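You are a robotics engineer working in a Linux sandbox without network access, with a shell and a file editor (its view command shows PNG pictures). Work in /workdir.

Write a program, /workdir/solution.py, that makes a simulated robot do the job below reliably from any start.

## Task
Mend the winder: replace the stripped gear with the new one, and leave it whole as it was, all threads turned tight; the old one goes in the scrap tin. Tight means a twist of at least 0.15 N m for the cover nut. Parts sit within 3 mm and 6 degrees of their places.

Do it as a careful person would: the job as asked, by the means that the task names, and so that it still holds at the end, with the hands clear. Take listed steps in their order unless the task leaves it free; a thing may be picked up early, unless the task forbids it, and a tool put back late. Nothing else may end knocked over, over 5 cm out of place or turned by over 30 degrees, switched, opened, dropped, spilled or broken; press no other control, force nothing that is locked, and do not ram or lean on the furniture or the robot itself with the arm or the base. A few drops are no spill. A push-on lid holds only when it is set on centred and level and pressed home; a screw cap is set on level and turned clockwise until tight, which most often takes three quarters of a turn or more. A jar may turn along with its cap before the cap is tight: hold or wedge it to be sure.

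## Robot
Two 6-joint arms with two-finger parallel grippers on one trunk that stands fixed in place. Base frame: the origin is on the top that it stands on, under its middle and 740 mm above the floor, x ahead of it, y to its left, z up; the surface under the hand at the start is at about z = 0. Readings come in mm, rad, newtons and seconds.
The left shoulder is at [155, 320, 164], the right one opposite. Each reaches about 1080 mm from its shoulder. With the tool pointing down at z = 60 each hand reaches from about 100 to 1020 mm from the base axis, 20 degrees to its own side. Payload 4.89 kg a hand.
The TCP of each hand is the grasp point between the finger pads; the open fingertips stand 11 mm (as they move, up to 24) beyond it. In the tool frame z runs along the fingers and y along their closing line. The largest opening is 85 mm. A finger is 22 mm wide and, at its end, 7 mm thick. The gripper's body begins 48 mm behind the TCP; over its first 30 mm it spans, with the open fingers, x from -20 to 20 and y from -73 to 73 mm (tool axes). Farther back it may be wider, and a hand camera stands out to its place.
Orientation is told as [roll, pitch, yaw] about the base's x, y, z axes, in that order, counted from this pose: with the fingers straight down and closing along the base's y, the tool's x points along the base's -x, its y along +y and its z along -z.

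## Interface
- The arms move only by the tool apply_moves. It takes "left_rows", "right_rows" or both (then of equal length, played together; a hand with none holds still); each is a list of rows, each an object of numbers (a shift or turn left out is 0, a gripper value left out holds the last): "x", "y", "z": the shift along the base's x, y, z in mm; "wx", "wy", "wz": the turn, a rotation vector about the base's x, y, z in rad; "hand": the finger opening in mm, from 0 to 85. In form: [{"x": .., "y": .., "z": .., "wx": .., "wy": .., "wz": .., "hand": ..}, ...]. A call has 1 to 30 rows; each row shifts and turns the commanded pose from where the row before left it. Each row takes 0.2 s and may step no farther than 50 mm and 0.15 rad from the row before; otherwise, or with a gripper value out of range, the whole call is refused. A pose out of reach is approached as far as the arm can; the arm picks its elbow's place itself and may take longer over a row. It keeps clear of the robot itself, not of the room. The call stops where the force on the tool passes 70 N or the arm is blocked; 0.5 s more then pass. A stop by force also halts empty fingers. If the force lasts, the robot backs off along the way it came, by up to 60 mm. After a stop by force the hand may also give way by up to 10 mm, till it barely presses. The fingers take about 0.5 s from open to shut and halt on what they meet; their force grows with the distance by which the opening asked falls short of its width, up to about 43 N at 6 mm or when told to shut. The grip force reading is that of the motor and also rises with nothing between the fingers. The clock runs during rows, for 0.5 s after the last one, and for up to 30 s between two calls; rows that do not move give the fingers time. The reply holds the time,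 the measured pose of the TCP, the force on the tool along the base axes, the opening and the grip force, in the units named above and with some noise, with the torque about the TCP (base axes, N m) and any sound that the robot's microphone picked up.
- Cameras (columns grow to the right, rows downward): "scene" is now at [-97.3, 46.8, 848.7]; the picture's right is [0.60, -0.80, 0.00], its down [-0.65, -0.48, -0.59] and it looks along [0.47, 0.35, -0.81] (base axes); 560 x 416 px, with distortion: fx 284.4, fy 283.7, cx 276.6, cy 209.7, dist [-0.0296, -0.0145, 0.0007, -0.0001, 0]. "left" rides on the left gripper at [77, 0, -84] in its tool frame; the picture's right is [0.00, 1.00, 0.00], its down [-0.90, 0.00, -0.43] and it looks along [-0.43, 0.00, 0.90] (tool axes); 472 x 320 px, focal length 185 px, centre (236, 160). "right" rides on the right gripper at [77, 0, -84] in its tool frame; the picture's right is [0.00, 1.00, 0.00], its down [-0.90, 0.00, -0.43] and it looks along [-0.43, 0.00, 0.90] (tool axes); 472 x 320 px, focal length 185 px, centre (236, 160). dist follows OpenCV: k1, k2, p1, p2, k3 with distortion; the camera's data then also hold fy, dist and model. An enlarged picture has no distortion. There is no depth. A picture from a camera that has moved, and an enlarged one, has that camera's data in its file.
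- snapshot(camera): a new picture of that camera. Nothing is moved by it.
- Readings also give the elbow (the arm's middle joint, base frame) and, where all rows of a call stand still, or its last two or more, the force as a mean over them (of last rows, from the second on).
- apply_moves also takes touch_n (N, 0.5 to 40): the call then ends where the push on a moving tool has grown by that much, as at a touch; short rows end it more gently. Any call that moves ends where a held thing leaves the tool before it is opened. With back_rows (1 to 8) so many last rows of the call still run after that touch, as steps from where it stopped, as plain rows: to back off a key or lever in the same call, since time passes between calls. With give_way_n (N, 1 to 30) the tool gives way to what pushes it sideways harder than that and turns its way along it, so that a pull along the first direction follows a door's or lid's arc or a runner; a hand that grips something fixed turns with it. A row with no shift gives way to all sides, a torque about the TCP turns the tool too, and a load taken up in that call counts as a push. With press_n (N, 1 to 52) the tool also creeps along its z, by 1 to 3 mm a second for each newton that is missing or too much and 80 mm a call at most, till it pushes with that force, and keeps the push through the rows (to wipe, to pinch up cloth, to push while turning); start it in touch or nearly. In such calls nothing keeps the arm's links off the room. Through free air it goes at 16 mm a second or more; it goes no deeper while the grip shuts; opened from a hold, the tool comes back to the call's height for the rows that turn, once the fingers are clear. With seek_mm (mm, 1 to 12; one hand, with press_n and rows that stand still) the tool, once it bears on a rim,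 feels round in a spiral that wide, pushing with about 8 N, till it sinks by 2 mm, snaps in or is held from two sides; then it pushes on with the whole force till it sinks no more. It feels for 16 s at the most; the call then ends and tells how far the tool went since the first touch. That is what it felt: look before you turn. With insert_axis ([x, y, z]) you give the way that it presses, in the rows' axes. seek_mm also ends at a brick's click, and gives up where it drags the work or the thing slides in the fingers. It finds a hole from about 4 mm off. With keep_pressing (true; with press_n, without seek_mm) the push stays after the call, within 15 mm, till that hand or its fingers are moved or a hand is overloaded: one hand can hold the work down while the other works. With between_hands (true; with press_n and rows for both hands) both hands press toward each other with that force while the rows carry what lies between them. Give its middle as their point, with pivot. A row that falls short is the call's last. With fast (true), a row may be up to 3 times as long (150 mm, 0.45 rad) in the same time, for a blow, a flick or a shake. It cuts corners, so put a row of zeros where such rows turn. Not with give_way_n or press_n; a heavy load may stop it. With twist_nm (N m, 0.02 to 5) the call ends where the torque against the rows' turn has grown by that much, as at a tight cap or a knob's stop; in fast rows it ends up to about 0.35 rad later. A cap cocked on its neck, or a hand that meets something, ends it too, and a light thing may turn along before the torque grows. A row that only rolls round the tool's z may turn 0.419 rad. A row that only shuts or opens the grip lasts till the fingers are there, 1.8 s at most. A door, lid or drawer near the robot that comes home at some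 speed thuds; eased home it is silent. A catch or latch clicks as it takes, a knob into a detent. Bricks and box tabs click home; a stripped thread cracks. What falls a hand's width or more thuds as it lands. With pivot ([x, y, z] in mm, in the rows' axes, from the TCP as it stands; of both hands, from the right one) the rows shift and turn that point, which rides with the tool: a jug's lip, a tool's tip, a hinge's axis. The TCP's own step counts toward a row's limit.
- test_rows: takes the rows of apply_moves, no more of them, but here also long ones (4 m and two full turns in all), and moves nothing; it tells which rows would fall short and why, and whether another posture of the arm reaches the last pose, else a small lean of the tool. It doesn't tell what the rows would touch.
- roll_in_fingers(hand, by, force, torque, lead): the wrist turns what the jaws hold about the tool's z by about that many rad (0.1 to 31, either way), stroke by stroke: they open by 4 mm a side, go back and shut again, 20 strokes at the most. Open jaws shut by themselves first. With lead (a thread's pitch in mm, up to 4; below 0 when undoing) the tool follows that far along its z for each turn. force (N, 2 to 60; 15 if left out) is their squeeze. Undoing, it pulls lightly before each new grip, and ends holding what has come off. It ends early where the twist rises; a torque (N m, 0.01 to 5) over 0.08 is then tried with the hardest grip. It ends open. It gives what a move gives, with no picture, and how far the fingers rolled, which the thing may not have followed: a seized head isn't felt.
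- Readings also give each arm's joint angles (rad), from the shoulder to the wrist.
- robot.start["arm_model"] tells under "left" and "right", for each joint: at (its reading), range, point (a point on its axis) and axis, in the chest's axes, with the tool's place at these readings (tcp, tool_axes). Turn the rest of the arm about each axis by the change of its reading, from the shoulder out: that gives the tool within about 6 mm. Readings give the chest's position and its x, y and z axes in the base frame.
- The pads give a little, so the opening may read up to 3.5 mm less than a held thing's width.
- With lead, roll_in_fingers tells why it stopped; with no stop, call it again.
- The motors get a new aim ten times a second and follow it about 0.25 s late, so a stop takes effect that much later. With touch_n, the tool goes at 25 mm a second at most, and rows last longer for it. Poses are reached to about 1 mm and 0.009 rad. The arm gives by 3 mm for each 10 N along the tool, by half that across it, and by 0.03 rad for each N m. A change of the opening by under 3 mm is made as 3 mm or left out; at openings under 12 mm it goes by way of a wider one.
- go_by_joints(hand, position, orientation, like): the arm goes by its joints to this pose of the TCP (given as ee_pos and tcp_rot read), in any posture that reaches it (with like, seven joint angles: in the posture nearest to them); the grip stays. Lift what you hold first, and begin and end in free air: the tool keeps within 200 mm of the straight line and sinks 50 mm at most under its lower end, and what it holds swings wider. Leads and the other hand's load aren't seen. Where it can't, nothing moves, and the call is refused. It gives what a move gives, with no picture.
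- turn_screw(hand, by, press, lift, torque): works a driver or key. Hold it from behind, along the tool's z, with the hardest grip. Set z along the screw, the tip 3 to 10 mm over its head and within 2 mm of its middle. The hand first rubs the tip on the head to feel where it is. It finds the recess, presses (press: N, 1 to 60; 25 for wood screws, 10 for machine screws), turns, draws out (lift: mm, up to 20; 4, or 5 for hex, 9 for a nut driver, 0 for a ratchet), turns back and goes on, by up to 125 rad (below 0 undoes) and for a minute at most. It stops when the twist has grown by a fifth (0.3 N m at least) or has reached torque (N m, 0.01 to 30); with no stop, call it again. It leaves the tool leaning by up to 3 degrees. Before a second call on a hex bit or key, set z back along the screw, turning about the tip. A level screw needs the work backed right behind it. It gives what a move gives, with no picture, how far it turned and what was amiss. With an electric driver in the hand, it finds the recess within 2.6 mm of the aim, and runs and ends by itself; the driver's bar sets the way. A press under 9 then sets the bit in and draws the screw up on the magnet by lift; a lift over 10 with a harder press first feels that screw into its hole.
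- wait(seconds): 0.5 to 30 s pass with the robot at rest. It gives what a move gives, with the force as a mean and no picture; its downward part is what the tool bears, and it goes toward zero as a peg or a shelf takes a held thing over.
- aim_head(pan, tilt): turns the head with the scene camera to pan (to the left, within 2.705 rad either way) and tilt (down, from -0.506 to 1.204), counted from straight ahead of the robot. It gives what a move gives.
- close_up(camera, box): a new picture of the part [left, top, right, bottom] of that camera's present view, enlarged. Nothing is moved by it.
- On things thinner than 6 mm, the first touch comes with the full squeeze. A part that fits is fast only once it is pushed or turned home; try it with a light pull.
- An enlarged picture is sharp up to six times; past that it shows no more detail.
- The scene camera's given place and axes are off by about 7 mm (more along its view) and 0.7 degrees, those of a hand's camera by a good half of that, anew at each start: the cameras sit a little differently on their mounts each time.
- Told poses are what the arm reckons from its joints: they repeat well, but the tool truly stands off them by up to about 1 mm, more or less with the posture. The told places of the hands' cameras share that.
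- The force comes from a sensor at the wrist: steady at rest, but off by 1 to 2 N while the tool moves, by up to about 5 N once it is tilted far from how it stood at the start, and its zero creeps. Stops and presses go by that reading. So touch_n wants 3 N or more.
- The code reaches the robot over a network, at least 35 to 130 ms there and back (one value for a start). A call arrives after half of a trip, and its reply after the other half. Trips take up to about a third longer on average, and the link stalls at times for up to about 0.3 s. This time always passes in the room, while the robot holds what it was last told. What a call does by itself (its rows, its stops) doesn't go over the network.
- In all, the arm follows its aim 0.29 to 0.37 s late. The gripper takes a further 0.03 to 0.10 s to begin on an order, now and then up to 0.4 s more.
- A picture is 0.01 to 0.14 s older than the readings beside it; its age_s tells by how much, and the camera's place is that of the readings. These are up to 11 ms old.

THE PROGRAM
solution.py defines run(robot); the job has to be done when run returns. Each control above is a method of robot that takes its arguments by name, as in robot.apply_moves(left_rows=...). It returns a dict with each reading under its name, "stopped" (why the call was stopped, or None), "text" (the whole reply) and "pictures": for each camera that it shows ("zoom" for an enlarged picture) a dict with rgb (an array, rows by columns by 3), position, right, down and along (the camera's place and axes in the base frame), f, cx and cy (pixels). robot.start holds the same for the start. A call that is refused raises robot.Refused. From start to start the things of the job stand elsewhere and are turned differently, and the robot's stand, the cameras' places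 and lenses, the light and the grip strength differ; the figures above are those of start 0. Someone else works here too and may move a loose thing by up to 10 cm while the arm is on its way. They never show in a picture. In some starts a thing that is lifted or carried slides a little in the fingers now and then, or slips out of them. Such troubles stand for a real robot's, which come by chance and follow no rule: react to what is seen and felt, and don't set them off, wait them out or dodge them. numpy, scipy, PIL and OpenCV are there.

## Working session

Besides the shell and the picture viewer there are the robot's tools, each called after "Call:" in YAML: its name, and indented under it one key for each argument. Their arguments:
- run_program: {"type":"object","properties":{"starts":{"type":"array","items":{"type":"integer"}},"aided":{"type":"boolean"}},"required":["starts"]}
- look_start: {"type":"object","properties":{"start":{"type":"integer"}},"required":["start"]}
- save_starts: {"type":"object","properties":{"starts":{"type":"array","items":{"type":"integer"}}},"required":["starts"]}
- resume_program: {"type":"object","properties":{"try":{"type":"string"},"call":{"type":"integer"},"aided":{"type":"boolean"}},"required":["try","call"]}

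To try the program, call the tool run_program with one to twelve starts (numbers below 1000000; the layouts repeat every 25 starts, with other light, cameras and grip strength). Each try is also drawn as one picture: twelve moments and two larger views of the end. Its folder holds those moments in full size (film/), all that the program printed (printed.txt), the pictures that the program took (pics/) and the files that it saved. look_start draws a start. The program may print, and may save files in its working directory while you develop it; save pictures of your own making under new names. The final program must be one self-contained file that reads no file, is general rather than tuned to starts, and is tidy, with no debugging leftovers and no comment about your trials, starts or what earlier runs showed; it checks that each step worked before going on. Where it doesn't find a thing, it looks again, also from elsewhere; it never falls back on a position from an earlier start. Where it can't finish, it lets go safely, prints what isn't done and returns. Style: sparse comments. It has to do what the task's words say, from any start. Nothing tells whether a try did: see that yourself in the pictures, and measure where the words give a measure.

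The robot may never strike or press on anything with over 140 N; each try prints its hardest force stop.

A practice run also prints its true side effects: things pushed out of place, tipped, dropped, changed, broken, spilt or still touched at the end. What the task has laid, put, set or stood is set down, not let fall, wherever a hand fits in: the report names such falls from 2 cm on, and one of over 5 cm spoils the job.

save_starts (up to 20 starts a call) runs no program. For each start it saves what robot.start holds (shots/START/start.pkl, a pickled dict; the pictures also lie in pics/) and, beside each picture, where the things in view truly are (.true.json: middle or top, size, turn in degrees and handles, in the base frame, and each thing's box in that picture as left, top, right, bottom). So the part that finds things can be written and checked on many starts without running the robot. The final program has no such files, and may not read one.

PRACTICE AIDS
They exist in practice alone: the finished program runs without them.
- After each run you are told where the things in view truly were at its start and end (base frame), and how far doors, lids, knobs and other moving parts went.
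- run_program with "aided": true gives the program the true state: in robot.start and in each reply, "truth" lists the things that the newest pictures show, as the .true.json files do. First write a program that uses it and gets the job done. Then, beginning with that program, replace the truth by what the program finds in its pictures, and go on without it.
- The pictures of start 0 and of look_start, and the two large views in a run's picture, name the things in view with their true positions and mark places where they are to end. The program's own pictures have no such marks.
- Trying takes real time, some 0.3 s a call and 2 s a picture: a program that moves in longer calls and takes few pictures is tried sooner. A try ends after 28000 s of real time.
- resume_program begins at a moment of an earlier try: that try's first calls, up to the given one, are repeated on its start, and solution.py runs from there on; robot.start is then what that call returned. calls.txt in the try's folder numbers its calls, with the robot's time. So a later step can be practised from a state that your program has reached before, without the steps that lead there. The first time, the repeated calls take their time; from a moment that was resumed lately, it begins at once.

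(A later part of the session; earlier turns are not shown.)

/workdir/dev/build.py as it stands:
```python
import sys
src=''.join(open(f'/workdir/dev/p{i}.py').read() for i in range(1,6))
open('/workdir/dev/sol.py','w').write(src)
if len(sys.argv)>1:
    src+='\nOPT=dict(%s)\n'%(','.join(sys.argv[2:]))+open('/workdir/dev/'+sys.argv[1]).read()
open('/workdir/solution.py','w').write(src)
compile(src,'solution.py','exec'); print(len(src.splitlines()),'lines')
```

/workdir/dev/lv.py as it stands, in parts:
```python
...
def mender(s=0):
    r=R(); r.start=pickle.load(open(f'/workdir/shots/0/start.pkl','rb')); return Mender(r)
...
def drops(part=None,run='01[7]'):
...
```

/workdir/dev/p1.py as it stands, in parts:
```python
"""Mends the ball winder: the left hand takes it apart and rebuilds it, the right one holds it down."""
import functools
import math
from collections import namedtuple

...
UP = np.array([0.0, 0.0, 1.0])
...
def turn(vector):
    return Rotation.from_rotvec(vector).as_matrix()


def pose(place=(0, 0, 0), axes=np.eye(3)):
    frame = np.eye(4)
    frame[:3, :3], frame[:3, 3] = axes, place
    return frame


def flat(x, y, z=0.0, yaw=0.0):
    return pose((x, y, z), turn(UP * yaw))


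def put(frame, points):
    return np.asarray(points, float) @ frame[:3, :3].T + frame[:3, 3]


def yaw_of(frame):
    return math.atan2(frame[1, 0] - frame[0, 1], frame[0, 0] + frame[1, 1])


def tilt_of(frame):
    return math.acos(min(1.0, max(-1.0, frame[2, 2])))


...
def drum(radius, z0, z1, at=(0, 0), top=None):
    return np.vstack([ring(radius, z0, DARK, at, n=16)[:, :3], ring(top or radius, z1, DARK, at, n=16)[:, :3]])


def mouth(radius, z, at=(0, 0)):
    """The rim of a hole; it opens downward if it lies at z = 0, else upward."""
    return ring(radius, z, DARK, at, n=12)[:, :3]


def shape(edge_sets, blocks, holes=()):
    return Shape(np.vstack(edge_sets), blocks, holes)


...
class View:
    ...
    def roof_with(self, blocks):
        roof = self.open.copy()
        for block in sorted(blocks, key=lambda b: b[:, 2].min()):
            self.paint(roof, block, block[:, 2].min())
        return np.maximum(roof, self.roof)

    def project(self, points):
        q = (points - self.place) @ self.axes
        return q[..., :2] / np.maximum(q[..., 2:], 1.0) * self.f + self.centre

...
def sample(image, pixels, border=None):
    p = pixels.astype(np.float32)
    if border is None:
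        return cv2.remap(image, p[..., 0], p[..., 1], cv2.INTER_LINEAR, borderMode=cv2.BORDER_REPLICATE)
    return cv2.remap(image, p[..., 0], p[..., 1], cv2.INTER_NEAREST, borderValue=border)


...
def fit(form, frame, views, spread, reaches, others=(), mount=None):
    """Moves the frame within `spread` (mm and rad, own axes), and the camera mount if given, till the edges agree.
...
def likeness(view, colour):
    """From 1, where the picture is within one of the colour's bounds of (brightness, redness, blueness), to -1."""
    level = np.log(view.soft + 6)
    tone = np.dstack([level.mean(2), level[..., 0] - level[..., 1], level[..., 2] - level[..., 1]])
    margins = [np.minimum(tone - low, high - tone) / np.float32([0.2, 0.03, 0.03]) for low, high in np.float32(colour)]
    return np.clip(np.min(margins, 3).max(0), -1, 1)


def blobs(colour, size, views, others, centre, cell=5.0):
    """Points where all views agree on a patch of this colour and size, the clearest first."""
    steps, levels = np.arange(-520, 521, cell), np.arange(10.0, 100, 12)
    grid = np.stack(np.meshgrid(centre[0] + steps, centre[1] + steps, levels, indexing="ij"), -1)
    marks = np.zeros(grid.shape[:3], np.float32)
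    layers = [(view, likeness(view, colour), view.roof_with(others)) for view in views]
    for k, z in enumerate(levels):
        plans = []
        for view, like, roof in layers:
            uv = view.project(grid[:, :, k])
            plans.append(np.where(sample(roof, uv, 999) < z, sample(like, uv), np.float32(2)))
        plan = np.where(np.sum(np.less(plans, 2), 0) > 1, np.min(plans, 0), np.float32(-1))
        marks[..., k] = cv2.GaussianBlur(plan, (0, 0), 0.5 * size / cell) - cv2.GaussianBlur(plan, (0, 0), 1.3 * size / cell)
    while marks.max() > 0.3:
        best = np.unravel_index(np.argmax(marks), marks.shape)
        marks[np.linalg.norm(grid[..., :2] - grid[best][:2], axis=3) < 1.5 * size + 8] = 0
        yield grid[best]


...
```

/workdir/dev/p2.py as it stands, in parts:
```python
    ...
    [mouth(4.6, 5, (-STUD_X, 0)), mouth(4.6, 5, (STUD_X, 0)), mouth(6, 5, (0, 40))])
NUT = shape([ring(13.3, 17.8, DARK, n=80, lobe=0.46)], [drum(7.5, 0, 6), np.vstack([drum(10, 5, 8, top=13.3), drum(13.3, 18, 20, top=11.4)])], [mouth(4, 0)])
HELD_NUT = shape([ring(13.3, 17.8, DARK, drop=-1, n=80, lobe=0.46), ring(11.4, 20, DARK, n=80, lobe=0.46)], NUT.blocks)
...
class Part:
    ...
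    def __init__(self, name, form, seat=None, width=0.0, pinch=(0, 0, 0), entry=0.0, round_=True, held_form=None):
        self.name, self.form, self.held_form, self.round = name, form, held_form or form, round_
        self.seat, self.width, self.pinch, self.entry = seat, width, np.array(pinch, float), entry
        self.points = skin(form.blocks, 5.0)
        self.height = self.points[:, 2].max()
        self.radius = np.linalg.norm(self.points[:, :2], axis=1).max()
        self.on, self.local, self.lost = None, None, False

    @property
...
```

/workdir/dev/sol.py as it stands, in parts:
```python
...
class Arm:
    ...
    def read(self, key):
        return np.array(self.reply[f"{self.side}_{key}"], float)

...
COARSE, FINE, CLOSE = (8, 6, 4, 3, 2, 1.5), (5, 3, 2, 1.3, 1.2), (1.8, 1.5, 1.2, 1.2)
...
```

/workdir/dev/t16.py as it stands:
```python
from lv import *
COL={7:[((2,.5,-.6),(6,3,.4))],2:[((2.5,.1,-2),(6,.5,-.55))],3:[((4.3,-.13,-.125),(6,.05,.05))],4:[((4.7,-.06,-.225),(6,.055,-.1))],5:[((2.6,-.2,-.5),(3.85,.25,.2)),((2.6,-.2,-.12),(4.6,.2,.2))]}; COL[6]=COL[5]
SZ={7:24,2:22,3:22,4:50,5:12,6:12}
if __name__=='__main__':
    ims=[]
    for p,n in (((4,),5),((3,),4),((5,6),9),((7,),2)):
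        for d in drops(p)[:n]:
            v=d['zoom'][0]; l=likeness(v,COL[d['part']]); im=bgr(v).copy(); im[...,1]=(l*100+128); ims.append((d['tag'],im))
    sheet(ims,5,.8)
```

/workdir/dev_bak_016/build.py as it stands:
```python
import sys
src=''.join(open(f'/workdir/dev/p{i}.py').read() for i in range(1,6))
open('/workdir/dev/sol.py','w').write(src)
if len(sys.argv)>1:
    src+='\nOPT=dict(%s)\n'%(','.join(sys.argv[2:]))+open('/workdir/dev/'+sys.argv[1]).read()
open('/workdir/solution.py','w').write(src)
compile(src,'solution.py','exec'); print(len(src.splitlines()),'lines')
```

```bash
cd /workdir/dev; python3 - <<'E'
s=open('p1.py').read()
a=s.index('def blobs(')
s=s[:a]+'''def blobs(part, views, others, centre, cell=5.0):
    """Points where the views agree on a patch of the part's colour and size, the clearest first."""
    steps, levels = np.arange(-520, 521, cell), np.arange(10.0, 100, 12)
    grid = np.stack(np.meshgrid(centre[0] + steps, centre[1] + steps, levels, indexing="ij"), -1)
    marks, size = np.zeros(grid.shape[:3], np.float32), 0.7 * part.span / cell
    closed = [cv2.morphologyEx(likeness(view, part.colour), cv2.MORPH_CLOSE, np.ones((5, 5))) for view in views]
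    roofs = [view.roof_with(others) for view in views]
    for k, z in enumerate(levels):
        plans = []
        for view, like, roof in zip(views, closed, roofs):
            uv = view.project(grid[:, :, k])
            plans.append(np.where(sample(roof, uv, 999) < z, sample(like, uv), np.float32(2)))
        plan = np.where(np.sum(np.less(plans, 2), 0) > 1, np.min(plans, 0), np.float32(-1))
        marks[..., k] = cv2.GaussianBlur(plan, (0, 0), 0.5 * size) - cv2.GaussianBlur(plan, (0, 0), 1.3 * size)
    found = []
    while marks.max() > 0.3 and len(found) < 12:
        found.append(grid[np.unravel_index(np.argmax(marks), marks.shape)])
        marks[np.linalg.norm(grid[..., :2] - found[-1][:2], axis=3) < part.span + 8] = 0
    return found


class Silhouettes:
    """Rates frames of a part by how well its outline divides its colour from the rest, in views around a point."""

    SIZE = 144

    def __init__(self, part, views, others, point):
        self.part, self.point, self.patches = part, point, []
        self.corners = np.vstack(part.form.blocks)
        plans = [cv2.convexHull(np.float32(block[:, :2])) for block in others]
        self.propped = any(cv2.pointPolygonTest(plan, tuple(point[:2]), True) > -part.span for plan in plans)
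        for view in views:
            scale = self.SIZE / (3 * part.span + 20) * ((point - view.place) @ view.axes[:, 2]) / view.f[0]
            shift = self.SIZE / 2 - scale * view.project(point)
            uv = (np.stack(np.meshgrid(*[np.arange(self.SIZE)] * 2), -1) - shift) / scale
            shown = sample(view.roof_with(others), uv, 999) < point[2]
            if scale > 0 and shown.mean() > 0.4:
                self.patches.append((view, scale, shift, sample(likeness(view, part.colour), uv) * shown))

    def rate(self, frame):
        marks = []
        for view, scale, shift, like in self.patches:
            def corners(points):
                return np.int32(8 * (view.project(put(frame, points)) * scale + shift))
            inside = np.zeros(like.shape, np.uint8)
            for block in self.part.form.blocks:
                cv2.fillConvexPoly(inside, cv2.convexHull(corners(block)), 1, shift=3)
            from_above = (view.place - frame[:3, 3]) @ frame[:3, 2] > 0
            for hole in self.part.form.holes:
                if from_above == (hole[0, 2] > 0):
                    cv2.fillConvexPoly(inside, corners(hole), 0, shift=3)
            rim = cv2.dilate(inside, np.ones((9, 9))) - inside
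            marks.append(cv2.mean(like, inside)[0] - cv2.mean(like, rim)[0])
        unsteady = min(0.15, *(abs(tilt_of(frame) - rest) for rest in self.part.rests))
        return sum(marks) / 2 / max(len(marks), 2) - unsteady / 2

    def rested(self, frame):
        """The frame set on the table, or only kept out of it where something else may bear the part."""
        lowest = put(frame, self.corners)[:, 2].min()
        return pose(-UP * (min(lowest, 0) if self.propped else lowest)) @ frame

    def polish(self, frame, sizes):
        """Shifts and turns the frame by ever smaller steps while that helps; returns the mark and the frame."""
        mark = self.rate(frame)
        for size in sizes:
            for _ in range(8):
                before = mark
                for step in np.vstack([np.eye(6), -np.eye(6)]) * size:
                    middle = put(frame, self.part.middle)
                    trial = self.rested(pose(middle + step[:3] * self.part.span, turn(step[3:] * 2.5)) @ pose(-middle) @ frame)
                    mark, frame = max((mark, frame), (self.rate(trial), trial), key=lambda option: option[0])
                if mark == before:
                    break
        return mark, frame

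    def best(self):
        part, tries = self.part, []
        for tilt in part.rests:
            for yaw in np.arange(1 if part.round and math.sin(tilt) < 0.1 else 10) * math.pi / 5:
                tries.append((0, self.rested(flat(*self.point, yaw) @ pose(axes=turn((0, tilt, 0))) @ pose(-part.middle))))
        for count, sizes in ((None, (0.12,)), (6, (0.06, 0.03)), (3, (0.03, 0.015, 0.007))):
            tries = sorted((self.polish(frame, sizes) for _, frame in tries[:count]), key=lambda option: -option[0])
        return tries[0]
'''
open('p1.py','w').write(s)
s=open('p2.py').read()
s=s.replace("[drum(7.5, 0, 6), np.vstack([drum(10, 5, 8, top=13.3), drum(13.3, 18, 20, top=11.4)])], [mouth(4, 0)]","[drum(7.8, 0, 6), np.vstack([drum(9.6, 4.5, 8.5, top=13.5), drum(13.5, 19, 20, top=11)])], [mouth(3.5, 0)]")
s=s.replace('''        self.on, self.local, self.lost = None, None, False
''','''        self.middle = (self.points.min(0) + self.points.max(0)) / 2
        self.span = np.linalg.norm(self.points - self.middle, axis=1).max()
        self.on, self.local, self.lost = None, None, False
''')
open('p2.py','w').write(s)
E
python3 build.py tail.py; cat > t17.py <<'E'
from t16 import *
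m=mender(); OFF={3:(0,0,11),4:(0,17.4,11.5),5:(0,0,10),6:(0,0,10),7:(0,0,39)}
RS={3:(0,np.pi/2,2.43),4:(0,),5:(0,.87,np.pi/2,np.pi),7:(0,1.76)}; RS[6]=RS[5]
if len(sys.argv)>3: COL[5]=COL[6]=eval(sys.argv[3])
for i in RS: m.parts[i].colour=COL[i]; m.parts[i].rests=RS[i]
sel=eval(sys.argv[2]); out=[]
for d in drops(eval(sys.argv[1])):
    p=m.parts[d['part']]; c=np.array(d['true']['centre'],float)
    if c[2]<0: continue
    oth=[put(f,b) for i,f in enumerate(d['frames']) if f is not None and i!=d['part'] for b in m.parts[i].form.blocks]
    t=time.time(); ix=[i for i in sel if i<len(d['wide'])]; W=[d['wide'][i] for i in ix]; txt=''; pt=c+(2,-2,5)
    if len(sys.argv)<4:
        bs=blobs(p,W,oth,d['frames'][0][:2,3]); rs=[Silhouettes(p,W,oth,b).best() for b in bs]
        if not bs: print(d['tag'],'no blob'); continue
        k=int(np.argmin([np.linalg.norm((b-c)[:2]) for b in bs])); pt=put(rs[k][1],p.middle)
        txt='blob %d/%d wide %.2f other %s'%(k,len(bs),rs[k][0],np.sort([r[0] for j,r in enumerate(rs) if j!=k])[::-1][:2])
    mark,f=Silhouettes(p,[d['zoom'][i] for i in ix],oth,pt).best()
    if txt: print(d['tag'],txt,'mark %.2f'%mark,'err',(put(f,OFF[d['part']])-c).round(1),'tilt %.0f/%d'%(np.degrees(tilt_of(f)),d['true']['tilt']),'' if p.round else 'yaw %.0f/%d'%(np.degrees(yaw_of(f)),d['true']['yaw']+90),'%.1fs'%(time.time()-t))
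    out.append((mark,abs(np.degrees(tilt_of(f))-d['true']['tilt']),np.linalg.norm(put(f,OFF[d['part']])-c)))
o=np.array(out); print(sys.argv[2:],'mark %.2f'%o[:,0].mean(),'tilt errs',np.sort(o[:,1])[::-1][:5].round(),'pos',np.sort(o[:,2])[::-1][:4])
E
for c in "[((2.6,-.2,-.5),(3.85,.25,.2)),((2.6,-.2,-.12),(4.6,.2,.2))]" "[((2.6,-.2,-.27),(3.85,.25,.2)),((2.6,-.2,-.12),(4.6,.2,.2))]" "[((2.6,-.2,-.24),(4.1,.25,.2)),((2.6,-.2,-.12),(4.6,.2,.2))]" "[((2.6,-.2,-.5),(3.6,.25,.2)),((2.6,-.2,-.19),(4.5,.2,.2))]" "[((2.6,-.2,-.21),(4.5,.2,.2))]"; do python3 t17.py "(5,6)" "(0,1,2,3)" "$c" & python3 t17.py "(5,6)" "(0,1,2)" "$c"; wait; done
```

```text
1376 lines
['(0,1,2)', '[((2.6,-.2,-.5),(3.85,.25,.2)),((2.6,-.2,-.12),(4.6,.2,.2))]'] mark 0.71 tilt errs [90. 49. 40.  3.  3.] pos [5.95 3.39 2.93 2.15]
['(0,1,2,3)', '[((2.6,-.2,-.5),(3.85,.25,.2)),((2.6,-.2,-.12),(4.6,.2,.2))]'] mark 0.71 tilt errs [90. 49. 40. 40.  3.] pos [5.85 4.3  3.07 2.93]
['(0,1,2)', '[((2.6,-.2,-.27),(3.85,.25,.2)),((2.6,-.2,-.12),(4.6,.2,.2))]'] mark 0.72 tilt errs [49.  3.  3.  1.  0.] pos [3.39 2.15 1.75 1.73]
['(0,1,2,3)', '[((2.6,-.2,-.27),(3.85,.25,.2)),((2.6,-.2,-.12),(4.6,.2,.2))]'] mark 0.72 tilt errs [90.  3.  3.  1.  1.] pos [5.41 2.25 1.59 1.52]
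['(0,1,2)', '[((2.6,-.2,-.24),(4.1,.25,.2)),((2.6,-.2,-.12),(4.6,.2,.2))]'] mark 0.68 tilt errs [50. 40.  3.  3.  1.] pos [4.95 2.15 1.79 1.58]
['(0,1,2,3)', '[((2.6,-.2,-.24),(4.1,.25,.2)),((2.6,-.2,-.12),(4.6,.2,.2))]'] mark 0.67 tilt errs [40.  3.  3.  1.  1.] pos [2.21 1.58 1.48 1.43]
['(0,1,2)', '[((2.6,-.2,-.5),(3.6,.25,.2)),((2.6,-.2,-.19),(4.5,.2,.2))]'] mark 0.68 tilt errs [50. 49. 49. 40. 40.] pos [4.57 4.3  3.06 2.74]
['(0,1,2,3)', '[((2.6,-.2,-.5),(3.6,.25,.2)),((2.6,-.2,-.19),(4.5,.2,.2))]'] mark 0.66 tilt errs [90. 90. 49. 40. 40.] pos [5.03 4.35 3.66 2.74]
['(0,1,2)', '[((2.6,-.2,-.21),(4.5,.2,.2))]'] mark 0.62 tilt errs [90. 49. 40. 25.  3.] pos [5.02 3.49 3.12 2.75]
['(0,1,2,3)', '[((2.6,-.2,-.21),(4.5,.2,.2))]'] mark 0.61 tilt errs [90. 90. 50. 49. 40.] pos [5.44 5.18 3.26 2.79]
```

```bash
cd /workdir/dev; python3 - <<'E'
s=open('p1.py').read()
s=s.replace('''        """The frame set on the table, or only kept out of it where something else may bear the part."""
        lowest = put(frame, self.corners)[:, 2].min()
        return pose(-UP * (min(lowest, 0) if self.propped else lowest)) @ frame
''','''        """The frame set on the table, unless it is well above it and something else may bear the part."""
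        lowest = put(frame, self.corners)[:, 2].min()
        return pose(UP * (max(0, 12 - lowest) if self.propped and lowest > 6 else -lowest)) @ frame
''')
s=s.replace('''        for tilt in part.rests:
            for yaw in np.arange(1 if part.round and math.sin(tilt) < 0.1 else 10) * math.pi / 5:
                tries.append((0, self.rested(flat(*self.point, yaw) @ pose(axes=turn((0, tilt, 0))) @ pose(-part.middle))))
''','''        for tilt, z in itertools.product(part.rests, (0, max(self.point[2], 20 + part.height / 2))[:1 + self.propped]):
            for yaw in np.arange(1 if part.round and math.sin(tilt) < 0.1 else 8) * math.pi / 4:
                tries.append((0, self.rested(flat(*self.point[:2], z, yaw) @ tipped(tilt) @ pose(-part.middle))))
''')
s=s.replace('''def put(frame''','''def tipped(by):
    return pose(axes=turn((0, by, 0)))


def put(frame''')
s=s.replace("import functools\n","import functools\nimport itertools\n")
open('p1.py','w').write(s)
s=open('t16.py').read()
s=s.replace("(2.6,-.2,-.5)","(2.6,-.2,-.27)")
open('t16.py','w').write(s)
E
python3 build.py tail.py; python3 t17.py "(5,6)" "(0,1,2,3)" & python3 t17.py "(3,4,7)" "(0,1,2,3)" > /tmp/o2; wait; cat /tmp/o2
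```

```text
1381 lines
50:5 blob 0/12 wide 0.68 other [0.34 0.3 ] mark 0.82 err [0.6 0.3 0.1] tilt 180/180  6.0s
50:6 blob 0/12 wide 0.38 other [0.29 0.28] mark 0.37 err [-0.4 -0.6  0.5] tilt 90/90  3.6s
51:5 blob 1/12 wide 0.62 other [0.78 0.32] mark 0.52 err [ 3.4 -2.3  3.5] tilt 90/0  6.4s
51:6 blob 0/12 wide 0.75 other [0.12 0.06] mark 0.82 err [ 0.3 -0.9  0.4] tilt 90/90  3.6s
53:5 blob 1/12 wide 0.63 other [0.72 0.37] mark 0.67 err [0.9 0.7 0. ] tilt 180/180  6.4s
53:6 blob 0/12 wide 0.75 other [0.54 0.31] mark 0.78 err [ 0.7  0.7 -0.1] tilt 0/1  5.4s
55:5 blob 0/12 wide 0.71 other [0.37 0.18] mark 0.73 err [ 1.2 -0.1  0.5] tilt 90/90  4.6s
55:6 blob 0/12 wide 0.65 other [0.26 0.25] mark 0.83 err [ 0.9 -0.4  0. ] tilt 180/180  5.2s
56:5 blob 0/12 wide 0.67 other [0.48 0.43] mark 0.67 err [1.  2.1 0. ] tilt 180/180  5.7s
61:5 blob 1/12 wide 0.60 other [0.71 0.27] mark 0.66 err [0.1 0.  0.5] tilt 90/90  6.7s
61:6 blob 1/12 wide 0.70 other [0.73 0.34] mark 0.75 err [-0.1 -0.2  0.4] tilt 90/90  6.7s
62:5 blob 0/12 wide 0.67 other [0.71 0.36] mark 0.72 err [0.5 0.3 0.4] tilt 50/53  7.1s
62:6 blob 0/12 wide 0.71 other [0.65 0.32] mark 0.76 err [ 0.8 -0.   0.2] tilt 0/1  6.7s
65:5 blob 1/12 wide 0.73 other [0.7  0.33] mark 0.86 err [-0.5 -0.4 -1.1] tilt 90/90  8.4s
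66:5 blob 0/12 wide 0.70 other [0.34 0.32] mark 0.81 err [0.3 0.6 0. ] tilt 180/180  4.7s
68:5 blob 1/12 wide 0.71 other [0.56 0.33] mark 0.78 err [0.5 1.3 0.5] tilt 90/90  5.6s
68:6 blob 0/12 wide 0.66 other [0.27 0.26] mark 0.74 err [0.1 1.5 0.4] tilt 50/47  4.4s
70:5 blob 0/12 wide 0.58 other [0.28 0.28] mark 0.61 err [0.1 0.9 0.5] tilt 90/90  4.6s
['(0,1,2,3)'] mark 0.72 tilt errs [90.  3.  3.  1.  1.] pos [5.42 2.32 1.56 1.46]
50:3 blob 0/12 wide 0.57 other [0.69 0.42] mark 0.67 err [-0.1  0.2  1.1] tilt 0/1  6.3s
50:7 blob 0/3 wide 0.56 other [0.74 0.19] mark 0.56 err [ 2.1 -1.4 -1.4] tilt 101/127  1.9s
51:3 blob 0/12 wide 0.76 other [0.52 0.51] mark 0.84 err [-0.2 -0.2  1.5] tilt 0/0  6.3s
51:4 blob 0/3 wide 0.61 other [0.14 0.05] mark 0.62 err [0.2 1.3 6.5] tilt 0/21 yaw 0/1 2.1s
51:7 blob 0/2 wide 0.69 other [0.14] mark 0.85 err [ 0.5 -0.1 -1.9] tilt 0/0  1.4s
53:3 blob 0/12 wide 0.70 other [0.45 0.42] mark 0.75 err [ 0.7 -0.2  1.1] tilt 0/1  6.9s
53:7 blob 0/1 wide 0.85 other [] mark 0.86 err [ 0.9 -0.   0.2] tilt 101/100  1.3s
55:3 blob 0/12 wide 0.54 other [0.42 0.4 ] mark 0.65 err [ 1.  -0.1  4.4] tilt 0/14  6.3s
55:4 blob 0/5 wide 0.54 other [0.18 0.17] mark 0.54 err [1.6 2.7 6.7] tilt 0/24 yaw 0/0 3.4s
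55:7 blob 0/1 wide 0.80 other [] mark 0.80 err [ 1.4 -0.1  0.2] tilt 101/100  1.1s
56:7 blob 0/1 wide 0.84 other [] mark 0.85 err [0.  1.  0.1] tilt 101/101  1.0s
58:3 blob 1/12 wide 0.38 other [0.46 0.42] mark 0.57 err [-0.5  0.1  1.4] tilt 0/0  7.1s
58:7 blob 0/2 wide 0.84 other [0.18] mark 0.86 err [ 0.3 -1.2 -1.3] tilt 101/101  1.7s
61:3 blob 1/12 wide 0.48 other [0.53 0.47] mark 0.52 err [-1.2  4.  -4.3] tilt 139/23  6.0s
61:4 blob 0/4 wide 0.52 other [0.11 0.09] mark 0.54 err [-0.7 -0.3 -1.2] tilt 24/23 yaw 0/1 2.9s
61:7 blob 0/1 wide 0.90 other [] mark 0.91 err [-1.1  0.9  0.2] tilt 101/100  1.3s
62:3 blob 0/12 wide 0.61 other [0.47 0.45] mark 0.72 err [-0.4 -0.5  1.5] tilt 0/5  6.4s
62:7 blob 0/2 wide 0.88 other [0.16] mark 0.88 err [0.8 0.8 0.2] tilt 101/101  0.9s
65:7 blob 0/1 wide 0.86 other [] mark 0.88 err [-0.2 -0.9  0.1] tilt 101/101  0.9s
66:3 blob 0/12 wide 0.49 other [0.54 0.44] mark 0.63 err [-0.4 -0.2  2. ] tilt 16/17  7.9s
66:4 blob 0/2 wide 0.64 other [0.03] mark 0.64 err [0.4 2.6 7.1] tilt 0/21 yaw 0/0 1.8s
66:7 blob 0/4 wide 0.45 other [0.19 0.13] mark 0.46 err [ 16.2  -8.9 -23.5] tilt 0/23  1.9s
68:3 blob 11/12 wide 0.03 other [0.44 0.44] mark 0.00 err [251.7   1.2  -4. ] tilt 0/139  4.5s
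68:4 blob 0/4 wide 0.64 other [0.11 0.08] mark 0.62 err [ 0.6  3.5 10.3] tilt 0/26 yaw -1/0 2.7s
68:7 blob 0/1 wide 0.87 other [] mark 0.89 err [-0.4  0.2  0. ] tilt 0/0  1.1s
70:7 blob 0/2 wide 0.81 other [0.2] mark 0.83 err [-0.2  0.5  0.1] tilt 125/126  1.4s
['(0,1,2,3)'] mark 0.69 tilt errs [139. 116.  26.  26.  24.] pos [251.75  29.88  10.91   7.59]
```

```bash
cd /workdir/dev; python3 - <<'E'
s=open('p1.py').read()
s=s.replace('''        unsteady = min(0.15, *(abs(tilt_of(frame) - rest) for rest in self.part.rests))
        return sum(marks) / 2 / max(len(marks), 2) - unsteady / 2
''','''        return sum(marks) / 2 / max(len(marks), 2)
''')
a=s.index('    def polish(')
s=s[:a]+'''    def polish(self, frame, leaning, sizes):
        """Shifts and turns the frame by ever smaller steps while that helps; returns the mark, the frame, `leaning`."""
        mark, ways = self.rate(frame), np.eye(6)[[0, 1, 2, 5, 3, 4][:6 if leaning else 4]]
        for size in sizes:
            for _ in range(8):
                before = mark
                for step in np.vstack([ways, -ways]) * size:
                    middle = put(frame, self.part.middle)
                    trial = self.rested(pose(middle + step[:3] * self.part.span, turn(step[3:] * 2.5)) @ pose(-middle) @ frame)
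                    mark, frame = max((mark, frame), (self.rate(trial), trial), key=lambda option: option[0])
                if mark == before:
                    break
        return mark - 0.05 * leaning, frame, leaning

    def best(self, rounds=3):
        """The best mark and frame: at rest on the table or, near other things, also on them or leaning."""
        part, tries = self.part, []
        high = max(self.point[2], 20 + part.height / 2)
        for tilt, (z, leaning) in itertools.product(part.rests, [(0, False)] + [(high, False), (high, True)] * self.propped):
            for yaw in np.arange(1 if part.round and math.sin(tilt) < 0.1 else 8) * math.pi / 4:
                tries.append((0, self.rested(flat(*self.point[:2], z, yaw) @ tipped(tilt) @ pose(-part.middle)), leaning))
        for count, sizes in ((None, (0.12,)), (8, (0.06, 0.03)), (4, (0.03, 0.015, 0.007)))[:rounds]:
            tries = sorted((self.polish(*one[1:], sizes) for one in tries[:count]), key=lambda option: -option[0])
        return tries[0][:2]
'''
s=s.replace('''            plans.append(np.where(sample(roof, uv, 999) < z, sample(like, uv), np.float32(2)))
        plan = np.where(np.sum(np.less(plans, 2), 0) > 1, np.min(plans, 0), np.float32(-1))
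''','''            shown = sample(roof, uv, 999) < z
            total, count = total + shown * (sample(like, uv) + 1), count + shown
        plan = np.float32(total / np.maximum(count, 2))
''').replace("        plans = []\n        for view, like","        total = count = 0\n        for view, like").replace("len(found) < 12","len(found) < 10")
open('p1.py','w').write(s)
E
sed -i 's/rs=\[Silhouettes(p,W,oth,b).best() for/rs=[Silhouettes(p,W,oth,b).best(1) for/; s/for j,r in enumerate(rs) if j!=k/for j,r in enumerate(rs) if np.linalg.norm(put(r[1],p.middle)-c)>25/; s/k=int(np.argmin(\[np.linalg.norm((b-c)\[:2\]) for b in bs\]))/k=int(np.argmax([r[0]-(np.linalg.norm((put(r[1],p.middle)-c)[:2])>25) for r in rs]))/' t17.py
python3 build.py tail.py; python3 t17.py "(5,6)" "(0,1,2,3)" | cut -c1-110 & python3 t17.py "(3,4,7)" "(0,1,2,3)" > /tmp/o2; wait; cat /tmp/o2
```

```text
1383 lines
50:5 blob 0/10 wide 0.68 other [0.36 0.33] mark 0.82 err [0.7 0.3 0. ] tilt 180/180  4.9s
50:6 blob 1/10 wide 0.37 other [0.32 0.3 ] mark 0.37 err [-0.4 -0.6  0.5] tilt 90/90  2.8s
51:5 blob 1/10 wide 0.60 other [0.75 0.29] mark 0.52 err [ 3.4 -2.1  3.5] tilt 90/0  4.5s
51:6 blob 0/10 wide 0.74 other [0.31 0.21] mark 0.82 err [ 0.4 -0.9  0.5] tilt 90/90  2.3s
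53:5 blob 1/10 wide 0.57 other [0.7  0.37] mark 0.67 err [0.7 0.7 0. ] tilt 180/180  5.4s
53:6 blob 0/10 wide 0.75 other [0.53 0.3 ] mark 0.78 err [ 0.8  0.5 -0.4] tilt 0/1  4.6s
55:5 blob 0/10 wide 0.67 other [0.34 0.33] mark 0.73 err [1.1 0.1 0.5] tilt 90/90  3.7s
55:6 blob 0/10 wide 0.64 other [0.33 0.33] mark 0.84 err [ 0.9 -0.5  0. ] tilt 180/180  3.9s
56:5 blob 0/10 wide 0.64 other [0.47 0.33] mark 0.67 err [1.  1.6 0. ] tilt 180/180  3.6s
61:5 blob 1/10 wide 0.57 other [0.7  0.35] mark 0.66 err [0.2 0.  0.5] tilt 90/90  5.6s
61:6 blob 0/10 wide 0.67 other [0.55 0.34] mark 0.75 err [-0.2 -0.2  0.5] tilt 90/90  5.9s
62:5 blob 0/10 wide 0.67 other [0.7  0.33] mark 0.71 err [0.4 0.3 0.4] tilt 50/53  6.7s
62:6 blob 1/10 wide 0.70 other [0.64 0.32] mark 0.75 err [-0.3 -0.4  4.4] tilt 50/1  5.5s
65:5 blob 1/10 wide 0.72 other [0.69 0.31] mark 0.85 err [-0.4 -0.4 -0.9] tilt 90/90  5.5s
66:5 blob 0/10 wide 0.69 other [0.4  0.39] mark 0.81 err [0.3 0.4 0. ] tilt 180/180  5.9s
68:5 blob 0/10 wide 0.70 other [0.51 0.47] mark 0.78 err [0.3 1.4 0.5] tilt 90/90  4.1s
68:6 blob 0/10 wide 0.65 other [0.33 0.31] mark 0.74 err [0.1 1.5 0.4] tilt 50/47  3.3s
70:5 blob 0/10 wide 0.57 other [0.31 0.3 ] mark 0.61 err [-0.   0.9  0.5] tilt 90/90  2.5s
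['(0,1,2,3)'] mark 0.72 tilt errs [90. 49.  3.  3.  1.] pos [5.33 4.41 1.89 1.56]
50:3 blob 0/10 wide 0.49 other [0.69 0.38] mark 0.30 err [ -8.4  14.9 -11.5] tilt 90/1  4.2s
50:7 blob 0/4 wide 0.63 other [0.19 0.16] mark 0.76 err [ 0.5 -1.3 -1. ] tilt 126/127  1.9s
51:3 blob 0/10 wide 0.71 other [0.48 0.41] mark 0.84 err [-0.2 -0.2  2. ] tilt 0/0  3.8s
51:4 blob 0/4 wide 0.49 other [0.12 0.05] mark 0.61 err [0.1 3.3 4.7] tilt 0/21 yaw 0/1 2.1s
51:7 blob 0/4 wide 0.61 other [0.14 0.12] mark 0.85 err [ 0.5 -0.1 -2.2] tilt 0/0  1.4s
53:3 blob 0/10 wide 0.67 other [0.44 0.44] mark 0.76 err [ 0.8 -0.2  1.6] tilt 0/1  3.9s
53:7 blob 0/3 wide 0.78 other [0.2] mark 0.86 err [ 0.5 -0.7  0.2] tilt 101/100  1.9s
55:3 blob 0/10 wide 0.53 other [0.42 0.38] mark 0.68 err [ 1.  -1.2  2.2] tilt 14/14  3.7s
55:4 blob 1/5 wide 0.50 other [0.18 0.13] mark 0.60 err [ 1.  -0.3 -0. ] tilt 26/24 yaw 0/0 2.3s
55:7 blob 0/2 wide 0.72 other [] mark 0.80 err [ 1.7 -0.1  0.2] tilt 101/100  1.2s
56:7 blob 0/1 wide 0.79 other [] mark 0.85 err [0.  0.9 0.2] tilt 101/101  0.6s
58:3 blob 0/10 wide 0.43 other [0.51 0.44] mark 0.58 err [-0.7 -0.1  1. ] tilt 0/0  4.2s
58:7 blob 0/4 wide 0.74 other [0.16 0.14] mark 0.86 err [ 0.2 -1.5 -0.9] tilt 101/101  1.9s
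61:3 blob 1/10 wide 0.47 other [0.53 0.47] mark 0.55 err [-0.4 -0.4  0.4] tilt 21/23  3.8s
61:4 blob 0/3 wide 0.47 other [0.15 0.1 ] mark 0.57 err [-0.3  0.  -0.8] tilt 25/23 yaw 0/1 2.4s
61:7 blob 0/2 wide 0.69 other [] mark 0.91 err [-1.   1.1  0.2] tilt 101/100  1.6s
62:3 blob 0/10 wide 0.61 other [0.45 0.41] mark 0.72 err [-0.3 -0.6  1.5] tilt 0/5  6.6s
62:7 blob 0/6 wide 0.80 other [0.17 0.17] mark 0.88 err [0.8 0.9 0.2] tilt 101/101  1.5s
65:7 blob 0/4 wide 0.85 other [0.18 0.15] mark 0.88 err [ 0.2 -1.6  0.2] tilt 101/101  1.0s
66:3 blob 0/10 wide 0.46 other [0.5  0.44] mark 0.67 err [-0.4 -1.1  2.8] tilt 18/17  5.4s
66:4 blob 0/2 wide 0.57 other [0.21] mark 0.70 err [ 0.6  1.4 -0.2] tilt 19/21 yaw 0/0 2.1s
66:7 blob 0/4 wide 0.45 other [0.45 0.19] mark 0.78 err [ 0.9 -0.7 -1.8] tilt 23/23  1.8s
68:3 blob 0/10 wide 0.54 other [0.43 0.39] mark 0.61 err [0.1 1.3 0.6] tilt 139/139  4.3s
68:4 blob 1/4 wide 0.54 other [0.1  0.08] mark 0.72 err [ 1.1  1.  -0.4] tilt 28/26 yaw 0/0 2.4s
68:7 blob 0/3 wide 0.81 other [0.11 0.1 ] mark 0.90 err [-0.4  0.5  0. ] tilt 0/0  1.5s
70:7 blob 0/4 wide 0.77 other [0.2  0.13] mark 0.85 err [0.2 0.9 0.2] tilt 126/126  1.6s
['(0,1,2,3)'] mark 0.73 tilt errs [89. 21.  5.  2.  2.] pos [20.59  5.75  3.05  2.67]
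```

```bash
cd /workdir/dev; python3 - <<'E'
s=open('p1.py').read()
a=s.index('    def polish(')
s=s[:a]+'''    def polish(self, frame, leaning, sizes):
        """Shifts and turns the frame by ever smaller steps while that helps; returns the mark, the frame, `leaning`."""
        mark, free = self.rate(frame), np.array([1, 1, 1, leaning, leaning, 1])
        for size in sizes:
            for _ in range(10):
                before, ways = mark, np.linalg.qr(self.dice.normal(size=(6, 6)))[0] * free
                for step in np.vstack([ways, -ways]) * size:
                    middle = put(frame, self.part.middle)
                    trial = self.rested(pose(middle + step[:3] * self.part.span, turn(step[3:] * 3)) @ pose(-middle) @ frame)
                    mark, frame = max((mark, frame), (self.rate(trial), trial), key=lambda option: option[0])
                if mark == before:
                    break
        return mark - (0.05 if leaning else -0.04 * (frame[2, 2] > 0.99) * self.part.round), frame, leaning

    def best(self, rounds=3):
        """The best mark and frame: at rest on the table or, near other things, also on them or leaning."""
        part, tries = self.part, []
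        high = max(self.point[2], 20 + part.height / 2)
        for tilt, (z, leaning) in itertools.product(part.rests, [(0, False)] + [(high, False), (high, True)] * self.propped):
            for yaw in np.arange(1 if part.round and math.sin(tilt) < 0.1 else 8) * math.pi / 4:
                tries.append((0, self.rested(flat(*self.point[:2], z, yaw) @ tipped(tilt) @ pose(-part.middle)), leaning))
        for count, sizes in ((None, (0.15,)), (10, (0.1, 0.05, 0.03)), (5, (0.05, 0.03, 0.015, 0.007)))[:rounds]:
            tries = sorted((self.polish(*one[1:], sizes) for one in tries[:count]), key=lambda option: -option[0])
        return tries[0][:2]
'''
s=s.replace("self.part, self.point, self.patches = part, point, []","self.part, self.point, self.patches, self.dice = part, point, [], np.random.default_rng(0)")
open('p1.py','w').write(s)
E
sed -i 's/.best(1) for/.best(2) for/' t17.py
python3 build.py tail.py; python3 t17.py "(5,6)" "(0,1,2,3)" | cut -c1-110 & python3 t17.py "(3,4,7)" "(0,1,2,3)" > /tmp/o2; wait; cat /tmp/o2
```

```text
1383 lines
50:5 blob 0/10 wide 0.71 other [0.4  0.34] mark 0.82 err [0.7 0.2 0. ] tilt 180/180  9.1s
50:6 blob 1/10 wide 0.38 other [0.36 0.32] mark 0.38 err [-0.4 -0.5  0.5] tilt 90/90  5.8s
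51:5 blob 1/10 wide 0.66 other [0.81 0.3 ] mark 0.55 err [-0.3 -0.4 -0. ] tilt 0/0  8.5s
51:6 blob 0/10 wide 0.75 other [0.31 0.21] mark 0.82 err [ 0.3 -0.9  0.5] tilt 90/90  5.0s
53:5 blob 1/10 wide 0.63 other [0.76 0.39] mark 0.67 err [0.9 0.8 0. ] tilt 180/180  9.8s
53:6 blob 0/10 wide 0.79 other [0.54 0.32] mark 0.82 err [ 0.5  0.5 -0.3] tilt 0/1  7.3s
55:5 blob 0/10 wide 0.71 other [0.35 0.33] mark 0.73 err [ 0.6  2.5 -3. ] tilt 0/90  7.1s
55:6 blob 0/10 wide 0.65 other [0.35 0.34] mark 0.84 err [ 0.9 -0.5  0. ] tilt 180/180  7.0s
56:5 blob 0/10 wide 0.66 other [0.52 0.43] mark 0.67 err [0.8 2.  0. ] tilt 180/180  6.7s
61:5 blob 1/10 wide 0.60 other [0.75 0.37] mark 0.66 err [0.1 0.  0.5] tilt 90/90  8.2s
61:6 blob 0/10 wide 0.70 other [0.57 0.34] mark 0.76 err [ 0.  -0.2  0.5] tilt 90/90  6.1s
62:5 blob 0/10 wide 0.67 other [0.74 0.34] mark 0.72 err [0.5 0.3 0.4] tilt 50/53  9.5s
62:6 blob 1/10 wide 0.75 other [0.65 0.32] mark 0.80 err [0.7 0.3 0.2] tilt 0/1  6.7s
65:5 blob 1/10 wide 0.74 other [0.72 0.33] mark 0.86 err [-0.4 -0.5 -0.8] tilt 90/90  8.1s
66:5 blob 0/10 wide 0.70 other [0.42 0.42] mark 0.82 err [0.3 0.5 0. ] tilt 180/180  9.9s
68:5 blob 0/10 wide 0.71 other [0.61 0.59] mark 0.78 err [0.3 1.2 0.5] tilt 90/90  8.2s
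68:6 blob 0/10 wide 0.68 other [0.36 0.35] mark 0.75 err [ 2.   2.2 -2. ] tilt 0/47  5.5s
70:5 blob 0/10 wide 0.62 other [0.34 0.31] mark 0.61 err [0.  0.9 0.5] tilt 90/90  4.9s
['(0,1,2,3)'] mark 0.72 tilt errs [90. 47.  3.  1.  1.] pos [3.96 3.59 2.1  1.35]
50:3 blob 0/10 wide 0.59 other [0.75 0.42] mark 0.70 err [-0.1 -0.2  1.2] tilt 0/1  8.8s
50:7 blob 0/4 wide 0.73 other [0.21 0.18] mark 0.76 err [ 0.7 -1.3 -1.3] tilt 127/127  3.5s
51:3 blob 0/10 wide 0.80 other [0.52 0.45] mark 0.88 err [-0.1 -0.3  1.8] tilt 0/0  7.9s
51:4 blob 0/4 wide 0.62 other [0.13 0.05] mark 0.66 err [-0.3  0.3 -0.5] tilt 21/21 yaw 1/1 4.4s
51:7 blob 0/4 wide 0.73 other [0.19 0.14] mark 0.89 err [ 0.4 -0.1 -2.2] tilt 0/0  2.8s
53:3 blob 0/10 wide 0.73 other [0.45 0.44] mark 0.79 err [0.5 0.1 1.6] tilt 0/1  7.5s
53:7 blob 2/3 wide 0.88 other [0.21] mark 0.86 err [ 1.  -0.4  0.2] tilt 101/100  3.5s
55:3 blob 0/10 wide 0.59 other [0.42 0.41] mark 0.70 err [ 0.9 -0.   3.7] tilt 0/14  6.8s
55:4 blob 0/5 wide 0.54 other [0.18 0.17] mark 0.60 err [ 0.7 -0.5  0.2] tilt 22/24 yaw -0/0 4.6s
55:7 blob 1/2 wide 0.91 other [] mark 0.80 err [1.8 0.  0.2] tilt 101/100  2.0s
56:7 blob 0/1 wide 0.84 other [] mark 0.85 err [0.1 0.9 0.2] tilt 101/101  1.0s
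58:3 blob 0/10 wide 0.49 other [0.52 0.46] mark 0.62 err [-0.6  0.1  0.5] tilt 0/0  8.0s
58:7 blob 0/4 wide 0.84 other [0.2  0.18] mark 0.85 err [ 0.1 -1.3 -1.3] tilt 101/101  3.5s
61:3 blob 1/10 wide 0.49 other [0.54 0.48] mark 0.56 err [-0.4 -0.3  0.2] tilt 21/23  6.6s
61:4 blob 0/3 wide 0.53 other [0.16 0.11] mark 0.58 err [ 0.  -0.8 -1.8] tilt 27/23 yaw 1/1 3.8s
61:7 blob 1/2 wide 0.91 other [] mark 0.91 err [-1.1  0.8  0.2] tilt 101/100  2.6s
62:3 blob 0/10 wide 0.69 other [0.47 0.47] mark 0.76 err [-0.4 -0.4  1.3] tilt 0/5  8.2s
62:7 blob 4/6 wide 0.91 other [0.18 0.17] mark 0.89 err [0.4 0.9 0.2] tilt 101/101  2.5s
65:7 blob 1/4 wide 0.91 other [0.18 0.15] mark 0.88 err [-0.3 -1.2  0.2] tilt 101/101  2.0s
66:3 blob 0/10 wide 0.53 other [0.53 0.44] mark 0.67 err [-0.5  0.8  3.6] tilt 0/17  8.0s
66:4 blob 0/2 wide 0.64 other [0.22] mark 0.70 err [ 0.7  0.1 -1. ] tilt 23/21 yaw 0/0 3.5s
66:7 blob 0/4 wide 0.74 other [0.19 0.17] mark 0.77 err [ 0.5 -0.6 -0.5] tilt 23/23  3.1s
68:3 blob 0/10 wide 0.56 other [0.45 0.44] mark 0.61 err [0.2 1.3 0.6] tilt 139/139  6.7s
68:4 blob 0/4 wide 0.68 other [0.13 0.11] mark 0.63 err [-0.1  5.2  7. ] tilt 0/26 yaw -1/0 4.1s
68:7 blob 0/3 wide 0.91 other [0.15 0.13] mark 0.94 err [-0.   0.7 -0. ] tilt 0/0  2.6s
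70:7 blob 0/4 wide 0.82 other [0.21 0.15] mark 0.86 err [0.  0.5 0.2] tilt 126/126  3.1s
['(0,1,2,3)'] mark 0.76 tilt errs [26. 17. 14.  5.  4.] pos [8.73 3.79 3.7  2.2 ]
```

```bash
cd /workdir/dev; python3 - <<'E'
s=open('p1.py').read()
s=s.replace("mark - (0.05 if leaning else -0.04 * (frame[2, 2] > 0.99) * self.part.round), frame","mark - 0.04 * leaning, frame")
open('p1.py','w').write(s)
E
python3 build.py tail.py; cat > t18.py <<'E'
from t16 import *
m=mender(); OFF={3:(0,0,11),4:(0,17.4,11.5),5:(0,0,10),6:(0,0,10),7:(0,0,39)}
RS={3:(0,np.pi/2,2.43),4:(0,),5:(0,.87,np.pi/2,np.pi),7:(0,1.76)}; RS[6]=RS[5]
for i in RS: m.parts[i].colour=COL[i]; m.parts[i].rests=RS[i]
for d in drops(eval(sys.argv[1])):
    p=m.parts[d['part']]; c=np.array(d['true']['centre'],float)
    if c[2]<0: continue
    oth=[put(f,b) for i,f in enumerate(d['frames']) if f is not None and i!=d['part'] for b in m.parts[i].form.blocks]
    V=d['zoom'][:3]; S=Silhouettes(p,V,oth,c+(2,-2,5)); mark,f=S.best(); nut=p in m.nuts
    st=S.rested(flat(*put(f,p.middle))@pose(-p.middle)) if nut else f
    t=0 if nut else .2
    g,sh,seen=max((fit(p.form,st@flat(0,0,0,y),V,[5,5,5*S.propped,t,t,.3],(4,3,2,2,1.5,1.2) if p.round else COARSE+(1.5,1.2),oth) for y in ((0,.21,.42) if nut else (0,))),key=lambda o:o[1])
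    print(d['tag'],'mark %.2f'%mark,'tilt %.0f/%d'%(np.degrees(tilt_of(f)),d['true']['tilt']),'edge %.2f %.2f'%(sh,seen),'err',(put(g,OFF[d['part']])-c).round(1),'t%.0f'%np.degrees(tilt_of(g)))
E
python3 t18.py "(5,6)" & python3 t18.py "(3,4)" > /tmp/o2; wait; cat /tmp/o2
```

```text
1383 lines
50:5 mark 0.84 tilt 180/180 edge 0.36 1.00 err [ 3.4 -0.9  0. ] t0
50:6 mark 0.38 tilt 90/90 edge 0.31 0.79 err [-0.7  0.1 -3. ] t0
51:5 mark 0.51 tilt 0/0 edge 0.63 1.00 err [ 0.2 -0.4  0. ] t0
51:6 mark 0.81 tilt 90/90 edge 0.51 1.00 err [-0.7 -0.3 -3. ] t0
53:5 mark 0.69 tilt 180/180 edge 0.36 1.00 err [ 3.7 -0.8  0. ] t0
53:6 mark 0.80 tilt 50/1 edge 0.84 1.00 err [0.6 0.6 0.6] t0
55:5 mark 0.73 tilt 90/90 edge 0.55 1.00 err [ 1.2  1.  -3. ] t0
55:6 mark 0.85 tilt 180/180 edge 0.43 1.00 err [ 2.3 -3.5  0. ] t0
56:5 mark 0.72 tilt 180/180 edge 0.43 1.00 err [1.9 4.2 0. ] t0
61:5 mark 0.64 tilt 90/90 edge 0.53 1.00 err [ 1.1 -2.  -3. ] t0
61:6 mark 0.77 tilt 90/90 edge 0.66 1.00 err [ 1.7 -0.2 -4.1] t0
62:5 mark 0.68 tilt 50/53 edge 0.46 1.00 err [-0.4  2.4 -2. ] t0
62:6 mark 0.79 tilt 0/1 edge 0.80 0.68 err [1.2 0.5 0.3] t0
65:5 mark 0.85 tilt 90/90 edge 0.57 1.00 err [ 0.2  1.2 -3.9] t0
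66:5 mark 0.83 tilt 180/180 edge 0.33 1.00 err [ 3.1 -1.3  0. ] t0
68:5 mark 0.76 tilt 90/90 edge 0.51 1.00 err [ 3.5  0.4 -3. ] t0
68:6 mark 0.73 tilt 50/47 edge 0.48 0.86 err [ 2.7  1.5 -2. ] t0
70:5 mark 0.64 tilt 90/90 edge 0.48 1.00 err [-0.8 -1.7 -3. ] t0
50:3 mark 0.76 tilt 0/1 edge 0.90 1.00 err [ 0.2  0.  -0.1] t1
51:3 mark 0.84 tilt 0/0 edge 0.94 1.00 err [ 0.4 -0.4 -0. ] t1
51:4 mark 0.74 tilt 22/21 edge 0.96 0.98 err [ 0.2  0.2 -0.6] t21
53:3 mark 0.80 tilt 0/1 edge 0.91 1.00 err [ 1.1 -0.1 -0.3] t1
55:3 mark 0.71 tilt 15/14 edge 0.80 1.00 err [ 1.3 -0.6  0.3] t13
55:4 mark 0.67 tilt 25/24 edge 0.78 0.97 err [ 0.5 -0.9  0.1] t24
58:3 mark 0.66 tilt 0/0 edge 0.87 1.00 err [-0.4 -0.3 -0.3] t1
61:3 mark 0.58 tilt 21/23 edge 0.79 1.00 err [-0.2  0.1 -0.1] t22
61:4 mark 0.63 tilt 26/23 edge 0.93 0.89 err [ 0.1 -0.1 -0.7] t23
62:3 mark 0.74 tilt 0/5 edge 0.66 0.98 err [1.1 0.1 0. ] t5
66:3 mark 0.71 tilt 17/17 edge 0.88 1.00 err [ 0.2 -0.1  0.1] t16
66:4 mark 0.77 tilt 16/21 edge 0.77 0.98 err [ 0.3  0.6 -0.5] t21
68:3 mark 0.57 tilt 139/139 edge 0.29 0.92 err [ 0.5  1.2 -0.3] t137
68:4 mark 0.79 tilt 27/26 edge 0.67 0.97 err [1.3 1.2 0.5] t27
```

```bash
cd /workdir/dev; for r in 11.4 11.9; do sed "s/g,sh,seen=max((fit(p.form,/g,sh,seen=max((fit(shape([ring(13.3,17.8,DARK,drop=-1,n=80,lobe=.46),ring($r,20,LIGHT,n=80,lobe=.46)],NUT.blocks),/" t18.py > t18b_$r.py; python3 t18b_$r.py "(5,6)" | awk '{printf "%s %s %s | ", $1,$5,$7} END {print ""}' & done; wait; rm t18b_*
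```

```text
50:5 180/180 0.31 | 50:6 90/90 0.17 | 51:5 0/0 0.75 | 51:6 90/90 0.30 | 53:5 180/180 0.30 | 53:6 50/1 0.63 | 55:5 90/90 0.29 | 55:6 180/180 0.40 | 56:5 180/180 0.32 | 61:5 90/90 0.31 | 61:6 90/90 0.36 | 62:5 50/53 0.28 | 62:6 0/1 0.50 | 65:5 90/90 0.28 | 66:5 180/180 0.29 | 68:5 90/90 0.27 | 68:6 50/47 0.22 | 70:5 90/90 0.27 | 
50:5 180/180 0.34 | 50:6 90/90 0.19 | 51:5 0/0 0.75 | 51:6 90/90 0.33 | 53:5 180/180 0.33 | 53:6 50/1 0.69 | 55:5 90/90 0.29 | 55:6 180/180 0.43 | 56:5 180/180 0.34 | 61:5 90/90 0.34 | 61:6 90/90 0.37 | 62:5 50/53 0.30 | 62:6 0/1 0.51 | 65:5 90/90 0.29 | 66:5 180/180 0.32 | 68:5 90/90 0.26 | 68:6 50/47 0.22 | 70:5 90/90 0.30 | 
```

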